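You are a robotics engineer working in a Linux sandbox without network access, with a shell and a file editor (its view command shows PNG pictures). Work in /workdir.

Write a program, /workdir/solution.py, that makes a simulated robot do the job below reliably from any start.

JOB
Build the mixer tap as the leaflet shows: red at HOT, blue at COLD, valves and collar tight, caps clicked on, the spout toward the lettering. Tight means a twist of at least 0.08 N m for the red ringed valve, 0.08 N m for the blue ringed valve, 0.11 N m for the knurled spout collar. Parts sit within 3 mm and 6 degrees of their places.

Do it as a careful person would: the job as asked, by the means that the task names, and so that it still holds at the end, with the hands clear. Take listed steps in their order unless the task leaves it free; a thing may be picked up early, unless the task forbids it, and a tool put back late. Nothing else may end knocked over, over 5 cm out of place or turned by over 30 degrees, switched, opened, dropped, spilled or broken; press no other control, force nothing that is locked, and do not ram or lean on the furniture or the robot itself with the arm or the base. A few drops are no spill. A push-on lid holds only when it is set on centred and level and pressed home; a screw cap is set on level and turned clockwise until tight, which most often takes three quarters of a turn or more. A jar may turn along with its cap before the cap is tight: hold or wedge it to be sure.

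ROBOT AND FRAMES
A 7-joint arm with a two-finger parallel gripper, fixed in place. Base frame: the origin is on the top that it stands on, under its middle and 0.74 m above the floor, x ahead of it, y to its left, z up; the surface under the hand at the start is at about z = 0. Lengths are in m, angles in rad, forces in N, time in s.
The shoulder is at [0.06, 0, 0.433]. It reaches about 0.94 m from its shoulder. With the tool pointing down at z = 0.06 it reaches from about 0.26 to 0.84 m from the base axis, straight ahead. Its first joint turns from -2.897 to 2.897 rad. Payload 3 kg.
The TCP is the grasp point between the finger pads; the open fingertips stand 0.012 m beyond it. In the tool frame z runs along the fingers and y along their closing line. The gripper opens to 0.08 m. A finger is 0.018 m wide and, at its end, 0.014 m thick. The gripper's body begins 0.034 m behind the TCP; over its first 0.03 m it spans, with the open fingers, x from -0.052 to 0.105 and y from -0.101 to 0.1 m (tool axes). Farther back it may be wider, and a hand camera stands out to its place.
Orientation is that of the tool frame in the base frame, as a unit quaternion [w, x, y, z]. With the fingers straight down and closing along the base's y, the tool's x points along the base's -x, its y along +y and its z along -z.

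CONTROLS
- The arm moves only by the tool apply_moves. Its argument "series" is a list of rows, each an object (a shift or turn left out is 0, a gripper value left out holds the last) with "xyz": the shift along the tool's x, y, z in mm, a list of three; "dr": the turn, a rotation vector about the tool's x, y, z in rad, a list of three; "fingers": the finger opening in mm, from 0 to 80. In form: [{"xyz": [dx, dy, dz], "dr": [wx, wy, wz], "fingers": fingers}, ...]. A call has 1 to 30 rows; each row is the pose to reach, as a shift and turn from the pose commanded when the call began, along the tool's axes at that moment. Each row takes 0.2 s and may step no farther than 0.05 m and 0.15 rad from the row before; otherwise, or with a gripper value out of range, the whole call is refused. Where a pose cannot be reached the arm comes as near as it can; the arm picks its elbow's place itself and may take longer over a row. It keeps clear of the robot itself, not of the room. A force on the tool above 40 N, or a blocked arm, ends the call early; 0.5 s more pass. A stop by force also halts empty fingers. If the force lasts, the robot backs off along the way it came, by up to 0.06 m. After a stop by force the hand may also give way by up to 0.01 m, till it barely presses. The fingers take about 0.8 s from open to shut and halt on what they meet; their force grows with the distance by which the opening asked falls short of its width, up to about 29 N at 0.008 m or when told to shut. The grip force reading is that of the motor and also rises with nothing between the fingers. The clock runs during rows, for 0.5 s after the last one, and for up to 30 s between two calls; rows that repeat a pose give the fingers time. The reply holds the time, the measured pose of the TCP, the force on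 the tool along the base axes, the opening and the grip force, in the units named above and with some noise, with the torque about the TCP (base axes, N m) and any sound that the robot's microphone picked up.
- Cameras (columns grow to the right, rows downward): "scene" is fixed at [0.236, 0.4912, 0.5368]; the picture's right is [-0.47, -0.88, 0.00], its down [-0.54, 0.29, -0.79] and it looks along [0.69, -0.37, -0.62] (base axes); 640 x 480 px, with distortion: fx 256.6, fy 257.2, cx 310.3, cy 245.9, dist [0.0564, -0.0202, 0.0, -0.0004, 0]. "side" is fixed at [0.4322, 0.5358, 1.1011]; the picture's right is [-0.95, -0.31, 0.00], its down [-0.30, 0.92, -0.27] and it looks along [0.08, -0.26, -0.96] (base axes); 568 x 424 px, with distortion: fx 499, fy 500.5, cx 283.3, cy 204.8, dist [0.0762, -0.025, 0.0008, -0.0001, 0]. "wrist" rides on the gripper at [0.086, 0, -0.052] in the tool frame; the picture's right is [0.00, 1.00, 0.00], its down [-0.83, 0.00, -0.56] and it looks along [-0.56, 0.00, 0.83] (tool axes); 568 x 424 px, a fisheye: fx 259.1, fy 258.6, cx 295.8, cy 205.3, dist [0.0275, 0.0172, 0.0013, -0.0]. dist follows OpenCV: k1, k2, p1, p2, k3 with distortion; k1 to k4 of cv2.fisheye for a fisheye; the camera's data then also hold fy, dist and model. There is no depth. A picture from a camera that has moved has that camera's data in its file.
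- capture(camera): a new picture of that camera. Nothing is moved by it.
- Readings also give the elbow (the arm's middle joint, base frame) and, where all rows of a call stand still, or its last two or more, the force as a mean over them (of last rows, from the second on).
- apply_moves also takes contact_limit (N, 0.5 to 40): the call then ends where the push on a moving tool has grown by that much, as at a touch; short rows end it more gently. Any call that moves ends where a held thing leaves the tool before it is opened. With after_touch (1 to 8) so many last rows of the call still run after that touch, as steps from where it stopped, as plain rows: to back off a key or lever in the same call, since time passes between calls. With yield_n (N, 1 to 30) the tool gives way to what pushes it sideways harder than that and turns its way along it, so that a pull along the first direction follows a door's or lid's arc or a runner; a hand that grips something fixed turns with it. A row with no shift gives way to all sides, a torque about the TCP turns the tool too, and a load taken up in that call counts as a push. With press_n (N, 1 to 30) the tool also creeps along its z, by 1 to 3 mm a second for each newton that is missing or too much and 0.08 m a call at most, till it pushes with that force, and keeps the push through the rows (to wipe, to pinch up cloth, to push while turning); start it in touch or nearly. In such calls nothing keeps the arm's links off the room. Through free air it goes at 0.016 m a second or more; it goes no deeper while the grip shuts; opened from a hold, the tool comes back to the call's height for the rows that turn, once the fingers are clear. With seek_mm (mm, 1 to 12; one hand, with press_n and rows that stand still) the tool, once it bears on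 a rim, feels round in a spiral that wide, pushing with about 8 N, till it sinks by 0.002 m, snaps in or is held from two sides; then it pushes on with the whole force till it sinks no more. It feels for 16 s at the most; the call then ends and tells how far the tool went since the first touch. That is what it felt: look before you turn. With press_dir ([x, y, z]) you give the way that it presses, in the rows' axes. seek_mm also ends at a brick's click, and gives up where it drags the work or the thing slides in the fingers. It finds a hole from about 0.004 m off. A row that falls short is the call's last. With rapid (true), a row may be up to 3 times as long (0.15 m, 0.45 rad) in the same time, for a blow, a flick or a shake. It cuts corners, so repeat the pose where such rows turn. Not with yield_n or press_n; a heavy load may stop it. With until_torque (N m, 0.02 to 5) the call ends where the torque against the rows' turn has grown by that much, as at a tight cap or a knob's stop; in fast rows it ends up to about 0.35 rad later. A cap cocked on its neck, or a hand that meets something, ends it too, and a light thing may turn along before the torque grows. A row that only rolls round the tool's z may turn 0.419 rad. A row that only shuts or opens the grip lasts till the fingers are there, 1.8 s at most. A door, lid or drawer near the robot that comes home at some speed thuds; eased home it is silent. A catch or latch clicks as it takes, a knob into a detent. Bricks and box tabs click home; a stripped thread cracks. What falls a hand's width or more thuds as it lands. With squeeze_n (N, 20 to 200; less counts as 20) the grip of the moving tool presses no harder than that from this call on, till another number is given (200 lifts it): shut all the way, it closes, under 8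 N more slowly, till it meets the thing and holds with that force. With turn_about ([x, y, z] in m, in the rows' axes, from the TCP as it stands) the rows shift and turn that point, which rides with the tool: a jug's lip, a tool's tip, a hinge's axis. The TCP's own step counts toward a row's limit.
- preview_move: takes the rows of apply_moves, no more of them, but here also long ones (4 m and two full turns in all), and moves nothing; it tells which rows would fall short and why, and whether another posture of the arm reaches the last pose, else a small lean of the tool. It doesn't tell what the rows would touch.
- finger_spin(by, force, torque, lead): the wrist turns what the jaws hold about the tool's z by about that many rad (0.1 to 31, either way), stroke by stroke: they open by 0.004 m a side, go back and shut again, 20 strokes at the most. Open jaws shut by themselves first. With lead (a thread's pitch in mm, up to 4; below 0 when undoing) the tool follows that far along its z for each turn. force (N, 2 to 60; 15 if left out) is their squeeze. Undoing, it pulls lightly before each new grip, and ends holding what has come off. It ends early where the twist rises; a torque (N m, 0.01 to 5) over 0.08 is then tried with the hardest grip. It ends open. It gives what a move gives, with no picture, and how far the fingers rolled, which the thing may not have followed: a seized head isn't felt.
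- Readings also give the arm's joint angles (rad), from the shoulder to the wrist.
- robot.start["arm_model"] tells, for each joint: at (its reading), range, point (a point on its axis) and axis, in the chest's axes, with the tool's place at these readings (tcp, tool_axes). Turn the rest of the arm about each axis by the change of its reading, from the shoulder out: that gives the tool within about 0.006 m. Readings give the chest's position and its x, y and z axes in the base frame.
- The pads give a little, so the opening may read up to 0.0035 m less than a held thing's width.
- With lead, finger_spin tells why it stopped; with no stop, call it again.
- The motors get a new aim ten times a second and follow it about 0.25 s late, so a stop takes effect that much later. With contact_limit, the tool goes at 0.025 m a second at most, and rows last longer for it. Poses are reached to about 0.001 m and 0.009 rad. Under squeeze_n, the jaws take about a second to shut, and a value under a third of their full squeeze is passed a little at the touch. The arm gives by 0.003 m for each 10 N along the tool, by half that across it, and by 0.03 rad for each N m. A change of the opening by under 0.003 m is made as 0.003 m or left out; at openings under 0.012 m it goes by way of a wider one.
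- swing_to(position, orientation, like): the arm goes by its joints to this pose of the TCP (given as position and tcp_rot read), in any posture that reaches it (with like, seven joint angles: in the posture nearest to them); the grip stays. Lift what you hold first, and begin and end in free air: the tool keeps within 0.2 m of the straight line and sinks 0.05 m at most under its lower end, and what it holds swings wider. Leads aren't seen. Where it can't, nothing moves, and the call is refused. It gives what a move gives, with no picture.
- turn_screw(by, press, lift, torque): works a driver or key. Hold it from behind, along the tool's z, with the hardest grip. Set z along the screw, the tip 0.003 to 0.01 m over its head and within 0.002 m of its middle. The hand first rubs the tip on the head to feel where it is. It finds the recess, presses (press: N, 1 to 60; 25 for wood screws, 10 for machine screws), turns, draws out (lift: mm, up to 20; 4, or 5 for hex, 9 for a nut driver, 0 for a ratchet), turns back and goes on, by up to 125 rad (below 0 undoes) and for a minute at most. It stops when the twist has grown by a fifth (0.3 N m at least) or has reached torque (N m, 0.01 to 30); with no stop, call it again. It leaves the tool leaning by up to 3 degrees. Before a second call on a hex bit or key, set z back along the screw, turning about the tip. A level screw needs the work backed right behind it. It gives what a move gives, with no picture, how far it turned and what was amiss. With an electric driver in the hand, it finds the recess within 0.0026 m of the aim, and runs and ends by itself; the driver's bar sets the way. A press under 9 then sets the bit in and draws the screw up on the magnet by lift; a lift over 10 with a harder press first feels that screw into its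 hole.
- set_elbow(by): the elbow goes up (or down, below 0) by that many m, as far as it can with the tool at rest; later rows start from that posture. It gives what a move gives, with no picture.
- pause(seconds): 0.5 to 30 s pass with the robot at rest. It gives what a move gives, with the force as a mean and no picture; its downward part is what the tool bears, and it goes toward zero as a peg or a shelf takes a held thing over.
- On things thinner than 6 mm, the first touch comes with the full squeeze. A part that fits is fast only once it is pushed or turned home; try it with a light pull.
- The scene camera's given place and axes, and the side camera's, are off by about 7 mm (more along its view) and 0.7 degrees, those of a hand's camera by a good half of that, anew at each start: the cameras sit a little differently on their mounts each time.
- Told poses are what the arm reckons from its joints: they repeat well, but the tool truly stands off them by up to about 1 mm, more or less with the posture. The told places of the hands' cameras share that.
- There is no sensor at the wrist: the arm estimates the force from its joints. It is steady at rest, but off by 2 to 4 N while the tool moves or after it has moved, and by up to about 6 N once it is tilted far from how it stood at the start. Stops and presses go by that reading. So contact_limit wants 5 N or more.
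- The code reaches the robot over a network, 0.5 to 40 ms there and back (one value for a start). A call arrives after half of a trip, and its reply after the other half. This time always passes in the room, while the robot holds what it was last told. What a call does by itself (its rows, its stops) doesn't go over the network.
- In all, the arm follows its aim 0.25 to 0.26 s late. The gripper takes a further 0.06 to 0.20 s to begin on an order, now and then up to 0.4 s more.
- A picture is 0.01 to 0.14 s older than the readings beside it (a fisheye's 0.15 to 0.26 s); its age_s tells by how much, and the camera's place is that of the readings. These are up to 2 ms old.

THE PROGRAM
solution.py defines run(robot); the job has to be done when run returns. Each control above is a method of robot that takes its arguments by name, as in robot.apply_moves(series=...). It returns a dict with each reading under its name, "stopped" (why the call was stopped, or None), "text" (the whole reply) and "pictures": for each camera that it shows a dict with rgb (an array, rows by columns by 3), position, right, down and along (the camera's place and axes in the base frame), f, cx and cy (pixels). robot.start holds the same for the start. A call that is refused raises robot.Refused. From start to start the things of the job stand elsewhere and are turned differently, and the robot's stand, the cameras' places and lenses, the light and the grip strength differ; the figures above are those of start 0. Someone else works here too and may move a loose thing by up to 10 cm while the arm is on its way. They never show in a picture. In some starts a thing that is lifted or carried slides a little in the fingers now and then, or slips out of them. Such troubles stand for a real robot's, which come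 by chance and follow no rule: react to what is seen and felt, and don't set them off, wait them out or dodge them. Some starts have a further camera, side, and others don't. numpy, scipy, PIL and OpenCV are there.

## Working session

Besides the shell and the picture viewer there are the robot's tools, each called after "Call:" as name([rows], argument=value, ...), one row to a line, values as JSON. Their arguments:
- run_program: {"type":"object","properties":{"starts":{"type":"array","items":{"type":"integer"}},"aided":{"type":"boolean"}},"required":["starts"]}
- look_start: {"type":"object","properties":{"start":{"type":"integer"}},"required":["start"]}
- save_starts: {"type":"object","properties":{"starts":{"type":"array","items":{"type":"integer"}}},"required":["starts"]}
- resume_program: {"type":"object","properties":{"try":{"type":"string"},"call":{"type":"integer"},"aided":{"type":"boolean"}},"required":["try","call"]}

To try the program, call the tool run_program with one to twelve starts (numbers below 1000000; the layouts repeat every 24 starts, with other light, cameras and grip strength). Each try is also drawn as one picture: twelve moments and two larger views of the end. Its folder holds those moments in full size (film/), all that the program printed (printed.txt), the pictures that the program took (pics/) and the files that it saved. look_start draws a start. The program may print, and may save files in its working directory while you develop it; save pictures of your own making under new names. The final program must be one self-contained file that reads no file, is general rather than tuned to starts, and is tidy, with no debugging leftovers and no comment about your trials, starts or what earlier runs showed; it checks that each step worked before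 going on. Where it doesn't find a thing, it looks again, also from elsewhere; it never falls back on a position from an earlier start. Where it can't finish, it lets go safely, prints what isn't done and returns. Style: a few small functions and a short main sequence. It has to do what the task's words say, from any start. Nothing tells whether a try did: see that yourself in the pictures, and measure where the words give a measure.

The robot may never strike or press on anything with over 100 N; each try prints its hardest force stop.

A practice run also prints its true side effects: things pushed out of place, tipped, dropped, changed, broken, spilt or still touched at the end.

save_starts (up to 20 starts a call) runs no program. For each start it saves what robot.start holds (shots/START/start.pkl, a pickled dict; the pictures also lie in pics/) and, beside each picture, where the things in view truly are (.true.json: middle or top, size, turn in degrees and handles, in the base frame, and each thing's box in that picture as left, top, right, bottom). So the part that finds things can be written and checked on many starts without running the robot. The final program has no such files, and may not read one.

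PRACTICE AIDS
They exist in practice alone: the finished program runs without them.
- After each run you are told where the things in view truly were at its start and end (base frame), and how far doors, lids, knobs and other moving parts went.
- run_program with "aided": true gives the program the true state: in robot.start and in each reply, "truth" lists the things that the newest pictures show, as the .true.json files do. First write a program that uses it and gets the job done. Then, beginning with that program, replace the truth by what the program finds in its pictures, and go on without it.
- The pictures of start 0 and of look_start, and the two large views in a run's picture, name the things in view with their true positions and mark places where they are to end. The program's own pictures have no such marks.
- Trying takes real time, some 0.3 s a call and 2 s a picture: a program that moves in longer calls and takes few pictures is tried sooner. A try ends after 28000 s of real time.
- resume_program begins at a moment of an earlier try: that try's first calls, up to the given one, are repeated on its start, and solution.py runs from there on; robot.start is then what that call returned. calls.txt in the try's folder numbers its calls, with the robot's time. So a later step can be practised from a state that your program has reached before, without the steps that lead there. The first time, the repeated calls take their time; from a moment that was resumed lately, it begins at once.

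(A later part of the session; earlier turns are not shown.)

```bash
cd /workdir; cat src/e_pic.py src/e_see.py
```

```text
# ---------------------------------------------------------------- reading pictures

def ramp(value, low, high):
    return np.clip((value - low) / (high - low), 0, 1)


def blur(image, sigma):
    return cv2.GaussianBlur(image, (0, 0), sigma)


def sample(image, pixels):
    pixels = pixels.astype(np.float32)
    return cv2.remap(image, pixels[..., 0], pixels[..., 1], cv2.INTER_LINEAR)


def hues(rgb):
    """The logarithms of red and of blue over green."""
    image = blur(rgb.astype(np.float32), 0.8) + 4
    return np.log(image[..., [0, 2]] / image[..., 1:2])


class Picture:
    """A picture of the hand's camera, with maps of its paints and of the directions of its edges."""

    def __init__(self, data, mount, green, width):
        self.lens = data
        self.told = pointing(1000 * np.array(data["position"]), data["along"], data["right"])
        self.pose = self.told @ mount
        jaw = box(-12, 12, width / 2 - 0.5, width / 2 + 17, -10, 14) + box(-13, 13, width / 2, width / 2 + 30, -34, -10)
        self.hand = moved(self.told @ inv(CAMERA), jaw + moved(spin(np.pi), jaw) + box(-40, 28, -110, 110, -60, -30))
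        self.tone = blur(data["rgb"].astype(np.float32), 0.7)
        red, blue = np.moveaxis(hues(data["rgb"]) - green, -1, 0)
        self.paint = np.stack([ramp(np.hypot(red, blue), 0.19, 0.09), ramp(np.hypot(red - 0.26, blue - 0.1), 0.2, 0.1),
                               ramp(red + 0.5 * np.minimum(blue, 0), 0.55, 0.85), ramp(blue - red, 0.15, 0.4),
                               ramp(-blue, 0.3, 0.5) * ramp(red, 0.1, 0.3) * ramp(red, 1.0, 0.8)], axis=-1)
        dy, dx = np.gradient(np.log(self.tone + 15), axis=(0, 1))
        energy = (dx ** 2 + dy ** 2).sum(-1, keepdims=True) + 0.05 ** 2
        self.grain = np.stack([(dx ** 2 - dy ** 2).sum(-1), 2 * (dx * dy).sum(-1)], axis=-1) / energy

    @property
    def eye(self):
        return self.pose[:3, 3]

    def project(self, points, camera=None):
        camera = self.pose if camera is None else camera
        local = (points - camera[:3, 3]) @ camera[:3, :3]
        off_axis = norm(local[..., :2], axis=-1, keepdims=True) + 1e-9
        angle = np.arctan2(off_axis, local[..., 2:])
        bent = angle * np.polyval([*self.lens["dist"][3::-1], 1], angle ** 2)
        return local[..., :2] * bent / off_axis * [self.lens["f"], self.lens["fy"]] + [self.lens["cx"], self.lens["cy"]]

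    def hit(self, pixels, height):
        """Where the rays of some pixels meet a level plane."""
        flat = (np.array(pixels, float) - [self.lens["cx"], self.lens["cy"]]) / [self.lens["f"], self.lens["fy"]]
        bent = angle = norm(flat, axis=-1, keepdims=True) + 1e-9
        for _ in range(6):
            angle = bent / np.polyval([*self.lens["dist"][3::-1], 1], angle ** 2)
        rays = np.concatenate([flat / bent * np.sin(angle), np.cos(angle)], axis=-1) @ self.pose[:3, :3].T
        return self.eye + rays * (height - self.eye[2]) / np.minimum(rays[..., 2:], -0.02)

    def shows(self, points, solid=()):
        """Which points lie in the picture, with neither the hand nor a solid in front."""
        pixels = self.project(points)
        size = np.array(self.tone.shape[1::-1])
        inside = ((pixels > 4) & (pixels < size - 5)).all(-1) & (norm(pixels - size / 2, axis=-1) < 0.47 * size[0])
        if inside.any():
            inside[inside] = ~hidden(self.hand + list(solid), points[inside], self.eye)
        return inside

    def normals(self, marks):
        pixels = self.project(marks)
        along = pixels[:, 1] - pixels[:, 0]
        return pixels[:, 0], along[:, ::-1] * [1, -1] / (norm(along, axis=1, keepdims=True) + 1e-12)

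    def edge_match(self, marks, shifts, spread=1.0):
        """For each shift of some marks, how many of them lie on edges that run their way."""
        x, y = self.normals(marks)[1].T
        grain = sample(blur(self.grain, spread), self.project(marks[:, 0] + shifts[:, None]))
        return (grain * np.column_stack([x * x - y * y, 2 * x * y])).sum((1, 2))

    def edges_near(self, marks, reach):
        """The nearest clear edge across each mark: where it is, its normal, and whether there is one."""
        pixels, normals = self.normals(marks)
        steps = np.arange(-reach - 1, reach + 1.01, 0.25)
        tones = sample(self.tone, pixels[:, None] + steps[:, None] * normals[:, None])
        slopes, steps = norm(tones[:, 4:] - tones[:, :-4], axis=2), steps[2:-2]
        peak = np.clip(np.argmax(slopes * np.exp(-0.5 * (steps / reach) ** 2), axis=1), 2, len(steps) - 3)
        before, top, after = (slopes[np.arange(len(peak)), peak + k] for k in (-2, 0, 2))
        offset = steps[peak] + 0.5 * np.clip(0.5 * (before - after) / (before - 2 * top + after - 1e-6), -1, 1)
        return pixels + offset[:, None] * normals, normals, (top > 5) & (top > 0.97 * np.maximum(before, after))

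    def blobs(self, mask, smallest, largest):
        """The middles of a mask's patches that have about a part's size (mm^2)."""
        _, _, stats, middles = cv2.connectedComponentsWithStats(mask.astype(np.uint8))
        spots = self.hit(middles[1:], 10)
        areas = stats[1:, cv2.CC_STAT_AREA] * (norm(spots - self.eye, axis=1) / self.lens["f"]) ** 2
        return middles[1:][(areas > smallest) & (areas < largest) & (stats[1:, cv2.CC_STAT_AREA] > 5)]

    def bare(self, solid):
        """The mask of the pixels that see the table's plane past the hand and a solid."""
        height, width = self.tone.shape[:2]
        spots = self.hit(np.mgrid[1:width:3, 1:height:3].T, 0)
        free = self.shows(spots.reshape(-1, 3), solid).reshape(spots.shape[:2])
        return cv2.resize(cv2.erode(free.astype(np.uint8), None), (width, height), interpolation=cv2.INTER_NEAREST) > 0


def visible_lines(picture, kind, place, solid):
    marks = kind.lines(apply(inv(place), picture.eye[None])[0])
    return marks[picture.shows(apply(place, marks[:, 0]), solid + moved(place, kind.solid))]


def match(pictures, kind, place, solid, shifts=np.zeros((1, 3)), spread=1.0, painted=True):
    """How well a part, shifted from a pose in each of several ways, fits the pictures' edges and paints (0 to 1)."""
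    edges, marked = np.zeros(len(shifts)), 12.0
    paints, dabbed = np.zeros((5, len(shifts))), np.zeros(5)
    for picture in pictures:
        marks = apply(place, visible_lines(picture, kind, place, solid))
        dabs = apply(place, kind.dabs)
        sight = (picture.eye - dabs) / norm(picture.eye - dabs, axis=1, keepdims=True)
        normals = kind.normals @ place[:3, :3].T
        facing = (normals * sight).sum(1)
        mirrors_table = kind.chrome & (2 * facing * normals[:, 2] - sight[:, 2] < 0.3)
        seen = (facing > 0.35) & ~mirrors_table & picture.shows(dabs, solid + moved(place, kind.solid))
        weight = (150 / max(norm(picture.eye - place[:3, 3]), 150)) ** 2
        if len(marks):
            edges += weight * picture.edge_match(marks, shifts, spread)
            marked += weight * len(marks)
            for paint in set(kind.paints[seen]):
                points = dabs[seen & (kind.paints == paint)] + shifts[:, None]
                paints[paint] += weight * sample(picture.paint[..., paint], picture.project(points)).sum(1)
                dabbed[paint] += weight * points.shape[1]
    shares = [paints[paint] / (dabbed[paint] + 1) for paint in set(kind.paints)] if painted and kind is not SPOUT else [0.8]
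    return np.sqrt(np.maximum(edges / marked, 0) * np.prod(shares, axis=0) ** (1 / len(shares)))


def hunt(pictures, kind, places, solid, shifts, spread=1.5):
    """The best match among some poses and shifts of a part."""
    best = Thing(kind, places[0])
    for place in places:
        scores = match(pictures, kind, place, solid, shifts, spread)
        if scores.max() > best.score:
            best = Thing(kind, pose(shifts[scores.argmax()]) @ place, score=scores.max())
    return best


def adjust(misses, spreads, values, scale):
    """Least squares that shrug off misses beyond a scale (pixels); each value is expected within its spread of 0."""
    for _ in range(3):
        miss = misses(values * spreads)
        slopes = np.array([misses((values + 1e-3 * unit) * spreads) - miss for unit in np.eye(len(values))]) / 1e-3
        weighted = slopes / (1 + (miss / scale) ** 2)
        values = values - np.linalg.solve(weighted @ slopes.T + np.eye(len(values)), weighted @ miss + values)
    return values


def edge_misses(picture, marks, place, reach):
    """A function of a thing's and the camera's pose: how far its marks lie from the edges found near them."""
    if not len(marks):
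        return lambda *_: np.empty(0)
    found, normals, clear = picture.edges_near(apply(place, marks), reach)
    return lambda new, camera=None: ((picture.project(apply(new, marks[:, 0]), camera) - found) * normals).sum(1)[clear]


def refine(pictures, lines, place, pivot, spreads, reaches=(3, 2, 1.5)):
    """Shift and turn a pose about a pivot's axes till the marks that lines(picture, pose) gives lie on edges."""
    def placed(change):
        return pivot @ pose(change[:3], change[3:]) @ inv(pivot) @ place

    values, spreads = np.zeros(6), np.array(spreads, float)
    for reach in reaches:
        now = placed(values * spreads)
        views = [edge_misses(picture, lines(picture, now), now, reach) for picture in pictures]
        values = adjust(lambda change: np.concatenate([view(placed(change)) for view in views]), spreads, values, reach / 3)
    return placed(values * spreads)


# ---------------------------------------------------------------- finding things

SURE, LIKELY = 0.42, 0.25         # scores of a match


def level_shifts(reach, step):
    shifts = grid(*[np.arange(-reach, reach + 0.01, step)] * 2, [0])
    return shifts[norm(shifts, axis=1) <= reach + 0.01]


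def table_hue(rgb):
    """The hue of the green table in a picture, or None if too little of it shows."""
    hue = hues(rgb)
    red, blue = hue[..., 0], hue[..., 1]
    green = (red < -0.1) & (blue < -0.02) & (red + blue < -0.22) & (abs(red - blue) < 0.25)
    return np.median(hue[green], axis=0) if green.mean() > 0.05 else None


def tap_lines(picture, tap, solid=()):
    return FIXTURE_LINES[picture.shows(apply(tap, FIXTURE_LINES[:, 0]), moved(tap, FIXTURE) + list(solid))]


def shift_tap(picture, tap, reach):
    """The tap's pose near a guess as one picture has it, and how well it fits there."""
    marks = tap_lines(picture, tap)
    if len(marks) < 80:
        return tap, 0.0
    shifts = np.vstack([level_shifts(reach, 2) + height * UP for height in np.arange(-12, 13, 4)])
    tap = pose(shifts[picture.edge_match(apply(tap, marks), shifts, 2).argmax()]) @ tap
    tap = refine([picture], tap_lines, tap, tap, [6, 6, 6, 0.01, 0.01, 0.04], (5, 3, 2))
    marks = tap_lines(picture, tap)
    return tap, picture.edge_match(apply(tap, marks), np.zeros((1, 3)))[0] / max(len(marks), 80)


def spot_tap(picture):
    """The tap's pose from the red and the blue dot on its plate, or None."""
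    best = None, 0.4
    dots = [picture.hit(picture.blobs(picture.paint[..., paint] > 0.5, 60, 900), PLATE_TOP) for paint in (RED, BLUE)]
    for red, blue in itertools.product(*dots):
        if abs(norm(blue - red) - norm(DOTS[1] - DOTS[0])) < 15:
            guess = pose((red + blue) / 2, np.arctan2(*(blue - red)[1::-1]) * UP) @ pose(-DOTS.mean(0))
            best = max(best, shift_tap(picture, guess, 6), key=lambda option: option[1])
    return None if best[0] is None else pose(best[0][:3, 3] * [1, 1, 0], np.arctan2(*best[0][1::-1, 0]) * UP)


def calibrate(pictures, tap):
    """The tap's pose and the camera's true seat on the hand, from pictures taken from several sides."""
    def solved(change):
        return tap @ pose((*change[:2], 0), change[2] * UP), pose(change[3:6], change[6:])

    values, spreads = np.zeros(9), np.array([20, 20, 0.05, 6, 6, 8, 0.01, 0.01, 0.01])
    fits = [(picture, *shift_tap(picture, tap, 22)) for picture in pictures]
    views = [(picture, edge_misses(picture, tap_lines(picture, own), own, 1.5)) for picture, own, score in fits if score > 0.4]
    if len(views) < 3:
        raise Trouble("the tap does not show clearly")
    for scale in (20, 5, 1.5, 0.5):
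        values = adjust(lambda change: np.concatenate([view(solved(change)[0], picture.told @ solved(change)[1])
                                                       for picture, view in views]), spreads, values, scale)
    return solved(values * spreads)


def spot_leaflet(pictures, tap):
    """The leaflet's pose: pale along its foot, with the green table before and beside it."""
    xs, depths = np.linspace(-200, 200, 21), np.linspace(5, 50, 5)
    pale = apply(LEAFLET_LEAN, np.vstack([grid(xs, [0], [6]), grid([-204, 204], [0], depths)]))
    green = np.vstack([grid(xs, [-6], [0]), grid([-218, 218], depths - 5, [0])])
    shifts = grid(np.arange(-420, 221, 6), np.arange(165, 310, 5), [0]) @ tap[:3, :3].T
    tables = [picture.paint[..., GREEN] * picture.bare(moved(tap, FIXTURE)) for picture in pictures]
    best = 0, None
    for yaw in np.arange(-0.4, 0.41, 0.04):
        place = tap @ spin(yaw)
        shares = []
        for points in (pale, green):
            points = apply(place, points) + shifts[:, None]
            shares.append(np.max([sample(table, p.project(points)) for table, p in zip(tables, pictures)], axis=0))
        scores = (1 - shares[0]).mean(1) * shares[1].mean(1)
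        best = max(best, (scores.max(), pose(shifts[scores.argmax()]) @ place), key=lambda option: option[0])
    if best[0] < 0.4:
        return None
    edges = apply(LEAFLET_LEAN, np.vstack([stroke((-210, 0, 0), (210, 0, 0), 6)]
                                          + [stroke((x, 0, 0), (x, 0, 120), 6) for x in (-210, 210)]))
    return refine(pictures, lambda picture, at: edges[picture.shows(apply(at, edges[:, 0]), moved(tap, FIXTURE))],
                  best[1], best[1], [8, 8, 0, 0, 0, 0.03], (6, 4, 2))


def rests(kind, upset):
    """The poses in which a part may rest on a level top, each with a point on its axis that it may be noticed by."""
    if kind in VALVES:
        lying = [pointing((0, 0, max(10.5, 8 * np.cos(up))), (np.cos(up), 0, np.sin(up)), UP) for up in (0, 0.6)]
        return [(pose(), 36)] + [(turn @ rest, height) for rest, height in zip(lying + lying[:1], (36, 36, 3)) for turn in spins(24)]
    return [(turn @ kind.resting(tilt), kind.height / 2 if tilt else kind.height - 4)
            for tilt in kind.tilts if kind in upset or not tilt for turn in spins(24)[:24 if tilt == 90 else 6 if kind is HANDLE else 1]]


def identify(pictures, picture, spot, level, kinds, upset, solid, reach=8):
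    """The parts that may explain what one of some pictures shows at a spot, if they rest at some level."""
    options, pixel = [], picture.project(spot)
    for kind in kinds:
        for rest, height in rests(kind, upset):
            point = apply(rest, height * UP[None])[0]
            place = pose(picture.hit(pixel, point[2] + level) - point) @ rest
            if picture.shows(apply(place, height * UP[None]), solid)[0] and distance(solid, apply(place, kind.points)).min() > 1 - reach:
                options.append(hunt([picture], kind, [place], solid, level_shifts(reach, 2)))
    options = sorted(options, key=lambda thing: -thing.score)[:6 if set(kinds) & upset else 3]
    return [polish(pictures, thing, solid) for thing in options if thing.score > 0.15]


def recognise(pictures, thing, upset, solid):
    """What some close pictures show in the place of a thing: the thing itself, or one that it was mistaken for."""
    options = [polish(pictures, thing, solid)]
    if thing.kind not in VALVES:
        kinds = next(kinds for kinds in PAINTED.values() if thing.kind in kinds)
        others = identify(pictures, pictures[-1], options[0].middle, thing.points[:, 2].min(),
                          [kind for kind in kinds if kind not in VALVES], upset, solid)
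        options += [other for other in others if other.score > options[0].score + 0.02]
    return max(options, key=lambda option: option.score)


def polish(pictures, thing, solid, reach=4):
    """The thing's pose fitted to the edges in some pictures, with its score there."""
    kind = thing.kind
    pictures = [picture for picture in pictures if picture.shows(thing.middle[None])[0]]
    if not pictures:
        return Thing(kind, thing.pose)
    place = hunt(pictures, kind, [thing.pose], solid, level_shifts(reach, 1.5)).pose
    upright = not thing.lies
    leaning = kind in VALVES and not upright and abs(place[2, 2]) > 0.1
    pivot = pointing(Thing(kind, place).middle, UP, place[:3, 0] if upright else place[:3, 2])
    spreads = [3, 3, 3 * leaning, 0, 0.2 * leaning, 0.15 * (not upright or kind.symmetry < 24)]
    place = refine(pictures, lambda picture, at: visible_lines(picture, kind, at, solid), place, pivot, spreads)
    return Thing(kind, place, score=match(pictures, kind, place, solid)[0])


def sort_out(pictures, world):
    """The parts that some pictures show besides the known ones, the surest first."""
    solid = world.solid()
    options = [Thing(kind, world.tap @ pose(hole)) for kind in VALVES for hole in RACK_HOLES]
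    for thing in options:
        thing.score = match(pictures, thing.kind, thing.pose, solid)[0]
    for paint, kinds in PAINTED.items():
        patches, tried = [], []
        for picture in pictures:
            if paint == PLAIN:
                pixels = picture.blobs(blur((1 - picture.paint[..., GREEN]) * picture.bare(solid), 1.5) > 0.5, 200, 3000)
            else:
                pixels = picture.blobs(picture.paint[..., paint] > 0.5, 20, 900)
            patches += [(picture, spot) for spot in picture.hit(pixels, 12)]
        for picture, spot in sorted(patches, key=lambda patch: norm((patch[1] - patch[0].eye) * [2, 2, 1])):
            sure = sum((thing.solid for thing in options if thing.score > SURE), [])
            if sum(norm(spot - old) < 10 for old in tried) < 2 and not hidden(sure, spot[None] - 8 * UP, picture.eye)[0]:
                if norm(spot - picture.eye) < 1.7 * picture.eye[2]:
                    found = identify(pictures, picture, spot, 0, kinds, world.upset, solid)
                    options += found
                    tried += [spot] * bool(found)
    things = []
    for thing in sorted(options, key=lambda thing: -thing.score):
        if thing.score > LIKELY and not any(overlap(thing, other) for other in things + world.things):
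            things.append(thing)
    return things


def search_tops(pictures, world, kind):
    """A list with the part of a kind that lies on the tap's plate, body or rack, if there is one."""
    solid, options = world.solid(), []
    tops = [grid(np.arange(-140, 141, 35), (-47, 47), [PLATE_TOP]), grid((-140, 140), [0], [PLATE_TOP]),
            grid((-45, 45), [0], [50]), grid(np.arange(-50, 171, 36), [135], [RACK_TOP])]
    for top in apply(world.tap, np.vstack(tops)):
        views = [picture for picture in pictures if picture.shows(top[None] + 10 * UP, solid)[0]]
        if views:
            picture = min(views, key=lambda view: norm(view.eye - top))
            options += identify(pictures, picture, top + 10 * UP, top[2], [kind], world.upset, solid, reach=24)
    options = [thing for thing in options if thing.score > SURE and distance(solid, thing.points).min() > -3]
    return sorted(options, key=lambda thing: -thing.score)[:1]


def overlap(one, other):
    axis = np.outer(np.linspace(0.1, 0.9, 7) * one.kind.height, UP)
    return distance(other.solid, apply(one.pose, axis)).min() < 1
```

```bash
cd /workdir; cat src/e_eyes.py src/x_rec.py
```

```text
def spot_held(picture, kind, tool, grasp, solid):
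    """The grasp by which a part now sits in the fingers, near the one last known, and how well that matches."""
    if kind is SPOUT:
        shifts, tilts, spreads = np.zeros((1, 3)), np.arange(-0.14, 0.141, 0.005), [0.5, 0.5, 0.5, 0.02, 0.005, 0.01]
    else:
        shifts = grid(np.arange(-9, 9.1, 0.75), (-1, 0, 1), np.arange(-9, 12.1, 0.75))
        tilts, spreads = np.arange(-0.32, 0.33, 0.08), [1, 1, 1, 0.01, 0.015, 0.01]
    best, painted = (-1, None), kind in VALVES + CAPS
    for tilt in tilts:
        place = tool @ pose(turn=(0, tilt, 0)) @ inv(grasp)
        scores = match([picture], kind, place, solid, shifts @ tool[:3, :3].T, painted=painted)
        if kind is SPOUT:
            halo = apply(place, circle(15.5, 34)[:, 0])
            seen = picture.shows(halo, moved(place, kind.solid))
            scores -= 0.1 * abs(tilt) + 0.012 * np.sum(seen * (1 - sample(picture.paint[..., GREEN], picture.project(halo[None]))))
        else:
            scores -= 0.03 * np.log1p(norm(shifts, axis=1)) + 0.15 * np.sqrt(abs(tilt))
        best = max(best, (scores.max(), pose(tool[:3, :3] @ shifts[scores.argmax()]) @ place), key=lambda option: option[0])
    place = refine([picture], lambda view, at: visible_lines(view, kind, at, solid), best[1], tool, spreads, (1.5,) * 3 if kind is SPOUT else (3, 2, 1.5))
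    return inv(place) @ tool, match([picture], kind, place, solid, painted=painted)[0]


class Eyes:
    """Keeps what is known of the room up to date, through the hand's camera."""

    AROUND = [(-270, 120), (-270, -130), (0, -190), (270, -130), (270, 120), (0, 190)]

    def __init__(self, arm, world):
        self.arm, self.world = arm, world
        self.mount, self.green = np.eye(4), table_hue(arm.robot.start["pictures"]["wrist"]["rgb"])

    def look(self):
        self.arm.wait()
        data = self.arm.robot.capture(camera="wrist")["pictures"]["wrist"]
        if self.green is None:
            self.green = table_hue(data["rgb"])
        return Picture(data, self.mount, 0 if self.green is None else self.green, self.arm.width)

    def look_at(self, point, range_, **wishes):
        """A list with a picture of a point, or an empty one if the camera can't be brought there."""
        try:
            view_from(self.arm, self.world, point, range_, **wishes)
        except Trouble:
            return []
        return [self.look()]

    def on_tap(self, x, y, z=0.0):
        return apply(self.world.tap, np.array([[x, y, z]]))[0]

    def find_tap(self):
        """Find the tap, and with it the camera's true seat on the hand; the pictures taken of it."""
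        arm, world = self.arm, self.world
        above = pose(arm.tool[:3, 3] * [0.9, 0.9, 0] + 380 * UP)
        for heading in np.pi * np.array([1, 0.5, 0, 1.5, 1.25, 0.75, 0.25]):
            world.tap = spot_tap(self.look())
            if world.tap is not None:
                break
            arm.travel(world.solid(), above @ spin(heading) @ leaning(-20), fingers=80)
        else:
            raise Trouble("the tap is nowhere to be seen")
        world.things = [Thing(SPOUT, world.tap @ pose(SPOUT_HOLE))]
        world.leaflet = world.tap @ pose((-110, 190, 0))
        inward, pictures = np.arctan2(*world.tap[1::-1, 3]) + np.pi, []
        for x, heading in ((0, -1.6), (-50, -0.2), (50, 1.5), (0, 3.0)):
            pictures += self.look_at(self.on_tap(x, 20, 40), 190, heading=inward + heading)
        world.tap, self.mount = calibrate(pictures, world.tap)
        world.things = [Thing(SPOUT, world.tap @ pose(SPOUT_HOLE))]
        for picture in pictures:
            picture.pose = picture.told @ self.mount
        return pictures

    def find_all(self):
        pictures = self.find_tap() + self.tour()
        leaflet = spot_leaflet(pictures, self.world.tap)
        if leaflet is not None:
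            self.world.leaflet = leaflet
        self.update(pictures)

    def tour(self, spread=1.0, heading=None):
        """Pictures of the table all round the tap."""
        return sum((self.look_at(self.on_tap(x * spread, min(y * spread, 190)), 270, heading=heading) for x, y in self.AROUND), [])

    def update(self, pictures):
        """Correct the loose things that some pictures show, forget those that are gone and add new ones."""
        world = self.world
        for thing in [thing for thing in world.things if not thing.fitted and thing.kind is not SPOUT]:
            solid, tops = world.solid(thing), thing.points[thing.points[:, 2] > thing.middle[2]]
            views = [picture for picture in pictures if picture.shows(tops, solid).mean() > 0.6
                     and norm(picture.eye - thing.middle) < min(1.4 * picture.eye[2], 400)]
            if views:
                close = min(norm(picture.eye - thing.middle) for picture in views) < 230
                seen = recognise(views, thing, world.upset, solid) if close else polish(views, thing, solid)
                print("DBG now", thing.kind.name, thing.rank, "is", seen.kind.name, seen.rank, round(seen.score, 2)) if (seen.kind, seen.rank) != (thing.kind, thing.rank) else 0
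                thing.kind, thing.pose, thing.score = seen.kind, seen.pose, seen.score
                if seen.score < LIKELY:
                    print("DBG gone", thing.kind.name, np.round(thing.middle), round(seen.score, 2))
                    world.things.remove(thing)
        for thing in sort_out(pictures, world):
            if thing.score > SURE or sum(other.kind is thing.kind for other in world.things) < (2 if thing.kind in PAIRS else 1):
                print("DBG new", thing.kind.name, np.round(thing.middle), round(thing.score, 2))
                world.things.append(thing)

    def search(self, kind, attempt):
        """Look all over for a part of a kind, farther out and from other sides with each attempt."""
        world = self.world
        world.upset.add(kind)
        heading = 2.0 * attempt if attempt else None
        self.update(self.look_at(self.arm.tool[:3, 3] * [1, 1, 0], 270) + self.tour(1 + 0.2 * attempt, heading))
        if not world.loose(kind):
            world.things += search_tops(sum((self.look_at(self.on_tap(x, y, 40), 200, heading=heading)
                                             for x, y in grid((-100, 100), (-45, 90))), []), world, kind)

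    def refit(self, thing):
        """Correct a thing's pose from where the hand stands; whether it is there, for all that can be seen."""
        picture, solid = self.look(), self.world.solid(thing)
        if thing.kind is SPOUT:
            seen = hunt([picture], SPOUT, thing.pose @ spin(np.arange(-0.3, 0.31, 0.02)), solid, level_shifts(2, 1))
            place = refine([picture], lambda view, at: visible_lines(view, SPOUT, at, solid), seen.pose, seen.pose,
                           [1, 1, 1, 0.015, 0.03, 0.03])
            seen = Thing(SPOUT, place, score=match([picture], SPOUT, place, solid)[0])
        else:
            seen = recognise([picture], thing, self.world.upset, solid)
        print("DBG refit", thing.kind.name, round(seen.score, 2), np.round(seen.middle - thing.middle, 1))
        print("DBG now", thing.kind.name, thing.rank, "is", seen.kind.name, seen.rank, round(seen.score, 2)) if (seen.kind, seen.rank) != (thing.kind, thing.rank) else 0
        if seen.score > LIKELY:
            thing.kind, thing.pose, thing.score = seen.kind, seen.pose, seen.score
        return seen.score > LIKELY or picture.shows(thing.points, solid).mean() < 0.5

    def view_spout(self, spout):
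        view_from(self.arm, self.world, apply(spout.pose, np.array([[50, 0, 120]]))[0], 220, subject=spout)
        if not self.refit(spout):
            raise Trouble("the spout is not where it was")
        return spout

    def in_hand_beside(self, hover):
        """Correct the grasp near a hover, where the bare table is behind the held part."""
        solid = self.world.solid()
        tools = pose(np.array([(0, -110, 0), (0, -90, 0), (0, 90, 0), (-45, -40, 25), (45, -40, 25)]) @ self.world.tap[:3, :3].T) @ hover
        self.arm.travel(solid, tools[np.argmin(self.arm.costs(solid, tools, self.arm.width) + np.arange(len(tools)))])
        self.in_hand(self.look())

    def in_hand(self, picture):
        """Correct the grasp for how the held part sits in the fingers."""
        arm = self.arm
        grasp, score = spot_held(picture, arm.held.kind, arm.tool, arm.grasp, self.world.solid())
        print("DBG hand", round(score, 2), np.round((inv(grasp) - inv(arm.grasp))[:3, 3], 1), np.round(np.degrees(turn_of(inv(grasp) @ arm.grasp)), 1))
        if score > (LIKELY if shifted(arm.held.kind, inv(grasp), inv(arm.grasp)) < 3 else SURE):
            arm.grasp = grasp

    def aim(self, picture):
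        """The tap's pose as a picture has it, which makes up for the arm's own errors in that posture."""
        world, arm = self.world, self.arm
        held = moved(arm.load, arm.held.kind.solid) if arm.held else []
        parts = [(thing.kind, inv(world.tap) @ thing.pose) for thing in world.things if thing.fitted]

        def lines(view, tap):
            solid = moved(tap @ inv(world.tap), world.solid()) + held
            marks = np.vstack([FIXTURE_LINES] + [apply(place, kind.lines(apply(inv(tap @ place), view.eye[None])[0]))
                                                 for kind, place in parts])
            return marks[view.shows(apply(tap, marks[:, 0]), solid)]

        pivot = pose(arm.tool[:3, 3] * [1, 1, 0] + 70 * UP)
        tap = refine([picture], lines, world.tap, pivot, [1.5, 1.5, 1, 0.002, 0.002, 0.003], (4, 2, 1.5))
        print("DBG aim", np.round((tap @ inv(world.tap) @ pivot - pivot)[:3, 3], 1))
        return pose((tap @ inv(world.tap) @ pivot - pivot)[:3, 3]) @ world.tap

    def height_of(self, thing):
        """How far a part stands above the pose that it should have on the tap (infinite if it isn't there)."""
        pictures, solid, heights, scores = [self.look()], self.world.solid(thing), np.arange(-3, 16, 0.5), []
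        for picture in pictures:
            place = self.aim(picture) @ inv(self.world.tap) @ thing.pose
            scores.append(match([picture], thing.kind, place, solid, np.outer(heights, UP), painted=thing.kind in VALVES + CAPS))
            score = np.mean(scores, axis=0)
            height = heights[score.argmax()] if score.max() > LIKELY else np.inf
            print("DBG height", heights[score.argmax()], round(score.max(), 2))
            if height > 1.7 and len(pictures) < 3:
                pictures += self.look_at(thing.middle, 120, subject=thing, avoid=[seen.eye for seen in pictures], slant=0.6)
        return height


_run = run
def run(robot):
    import pickle, time, traceback, sys, io
    log=[]; calls=[]; t0=time.process_time(); n=[0]
    class Rec:
        def __init__(s): s.start=robot.start; s.Refused=robot.Refused; s.last=robot.start
        def __getattr__(s,name):
            f=getattr(robot,name)
            def g(**k):
                o=f(**k); n[0]+=1
                if name=='capture':
                    fr=sys._getframe(1); tag=[]; E=fr.f_locals.get('self')
                    while fr and len(tag)<5: tag.append(fr.f_code.co_name); fr=fr.f_back
                    st=None
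                    if hasattr(E,'world'):
                        a,w=E.arm,E.world; st=dict(tool=a.tool,width=a.width,held=a.held and a.held.kind.name,grasp=a.grasp,tap=w.tap,leaflet=w.leaflet,mount=E.mount,green=E.green,things=[(t.kind.name,t.pose,t.fitted,t.score) for t in w.things],joints=a.joints)
                    log.append(dict(last={a:s.last[a] for a in('position','tcp_rot','width','clock')},truth=o.get('truth'),cam=k['camera'],tag=tag,state=st,call=n[0]))
                    sys.stdout.write(f'[{len(log)-1}]')
                elif 'position' in o:
                    s.last=o; calls.append((n[0],name,{a:b for a,b in k.items() if a!='series'},len(k.get('series',[])),np.round(1000*np.array(o['position']),1),o['contact_force'],o['width'],o['stopped'],o.get('heard'),o['joint angles'],sys._getframe(1).f_code.co_name+'<'+sys._getframe(2).f_code.co_name+'<'+sys._getframe(3).f_code.co_name))
                    if o.get('heard') and o['heard']!='snap' or (o['stopped'] and name=='apply_moves' and 'as much as was asked' not in o['stopped']): print('DBG event',name,'call',n[0],o['clock'],o.get('heard'),(o['stopped'] or '')[:90],np.round(1000*np.array(o['position'])))
                return o
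            return g
    out=sys.stdout; sys.stdout=buf=io.StringIO()
    try: _run(Rec())
    except Exception: traceback.print_exc(file=buf)
    try:
        o=robot.capture(camera='scene'); print('DBG end',[(t['name'].split()[-1],t['tilt'],t['yaw'],round(1000*t['foot_top_z'][0])) for t in o.get('truth') or []])
    except Exception: pass
    pickle.dump({a:b for a,b in robot.start.items() if a not in('pictures','truth')},open('start.pkl','wb')) if 'arm_model' in robot.start else None
    sys.stdout=out; open('log.txt','w').write(buf.getvalue()); pickle.dump(log,open('log.pkl','wb')); pickle.dump(calls,open('calls.pkl','wb'))
    L=[l.split(']')[-1] if l.startswith('[') else l for l in buf.getvalue().splitlines() if 'DBG' not in l]
    print('\n'.join(L[-4:])[-400:], '| cpu',round(time.process_time()-t0))
```

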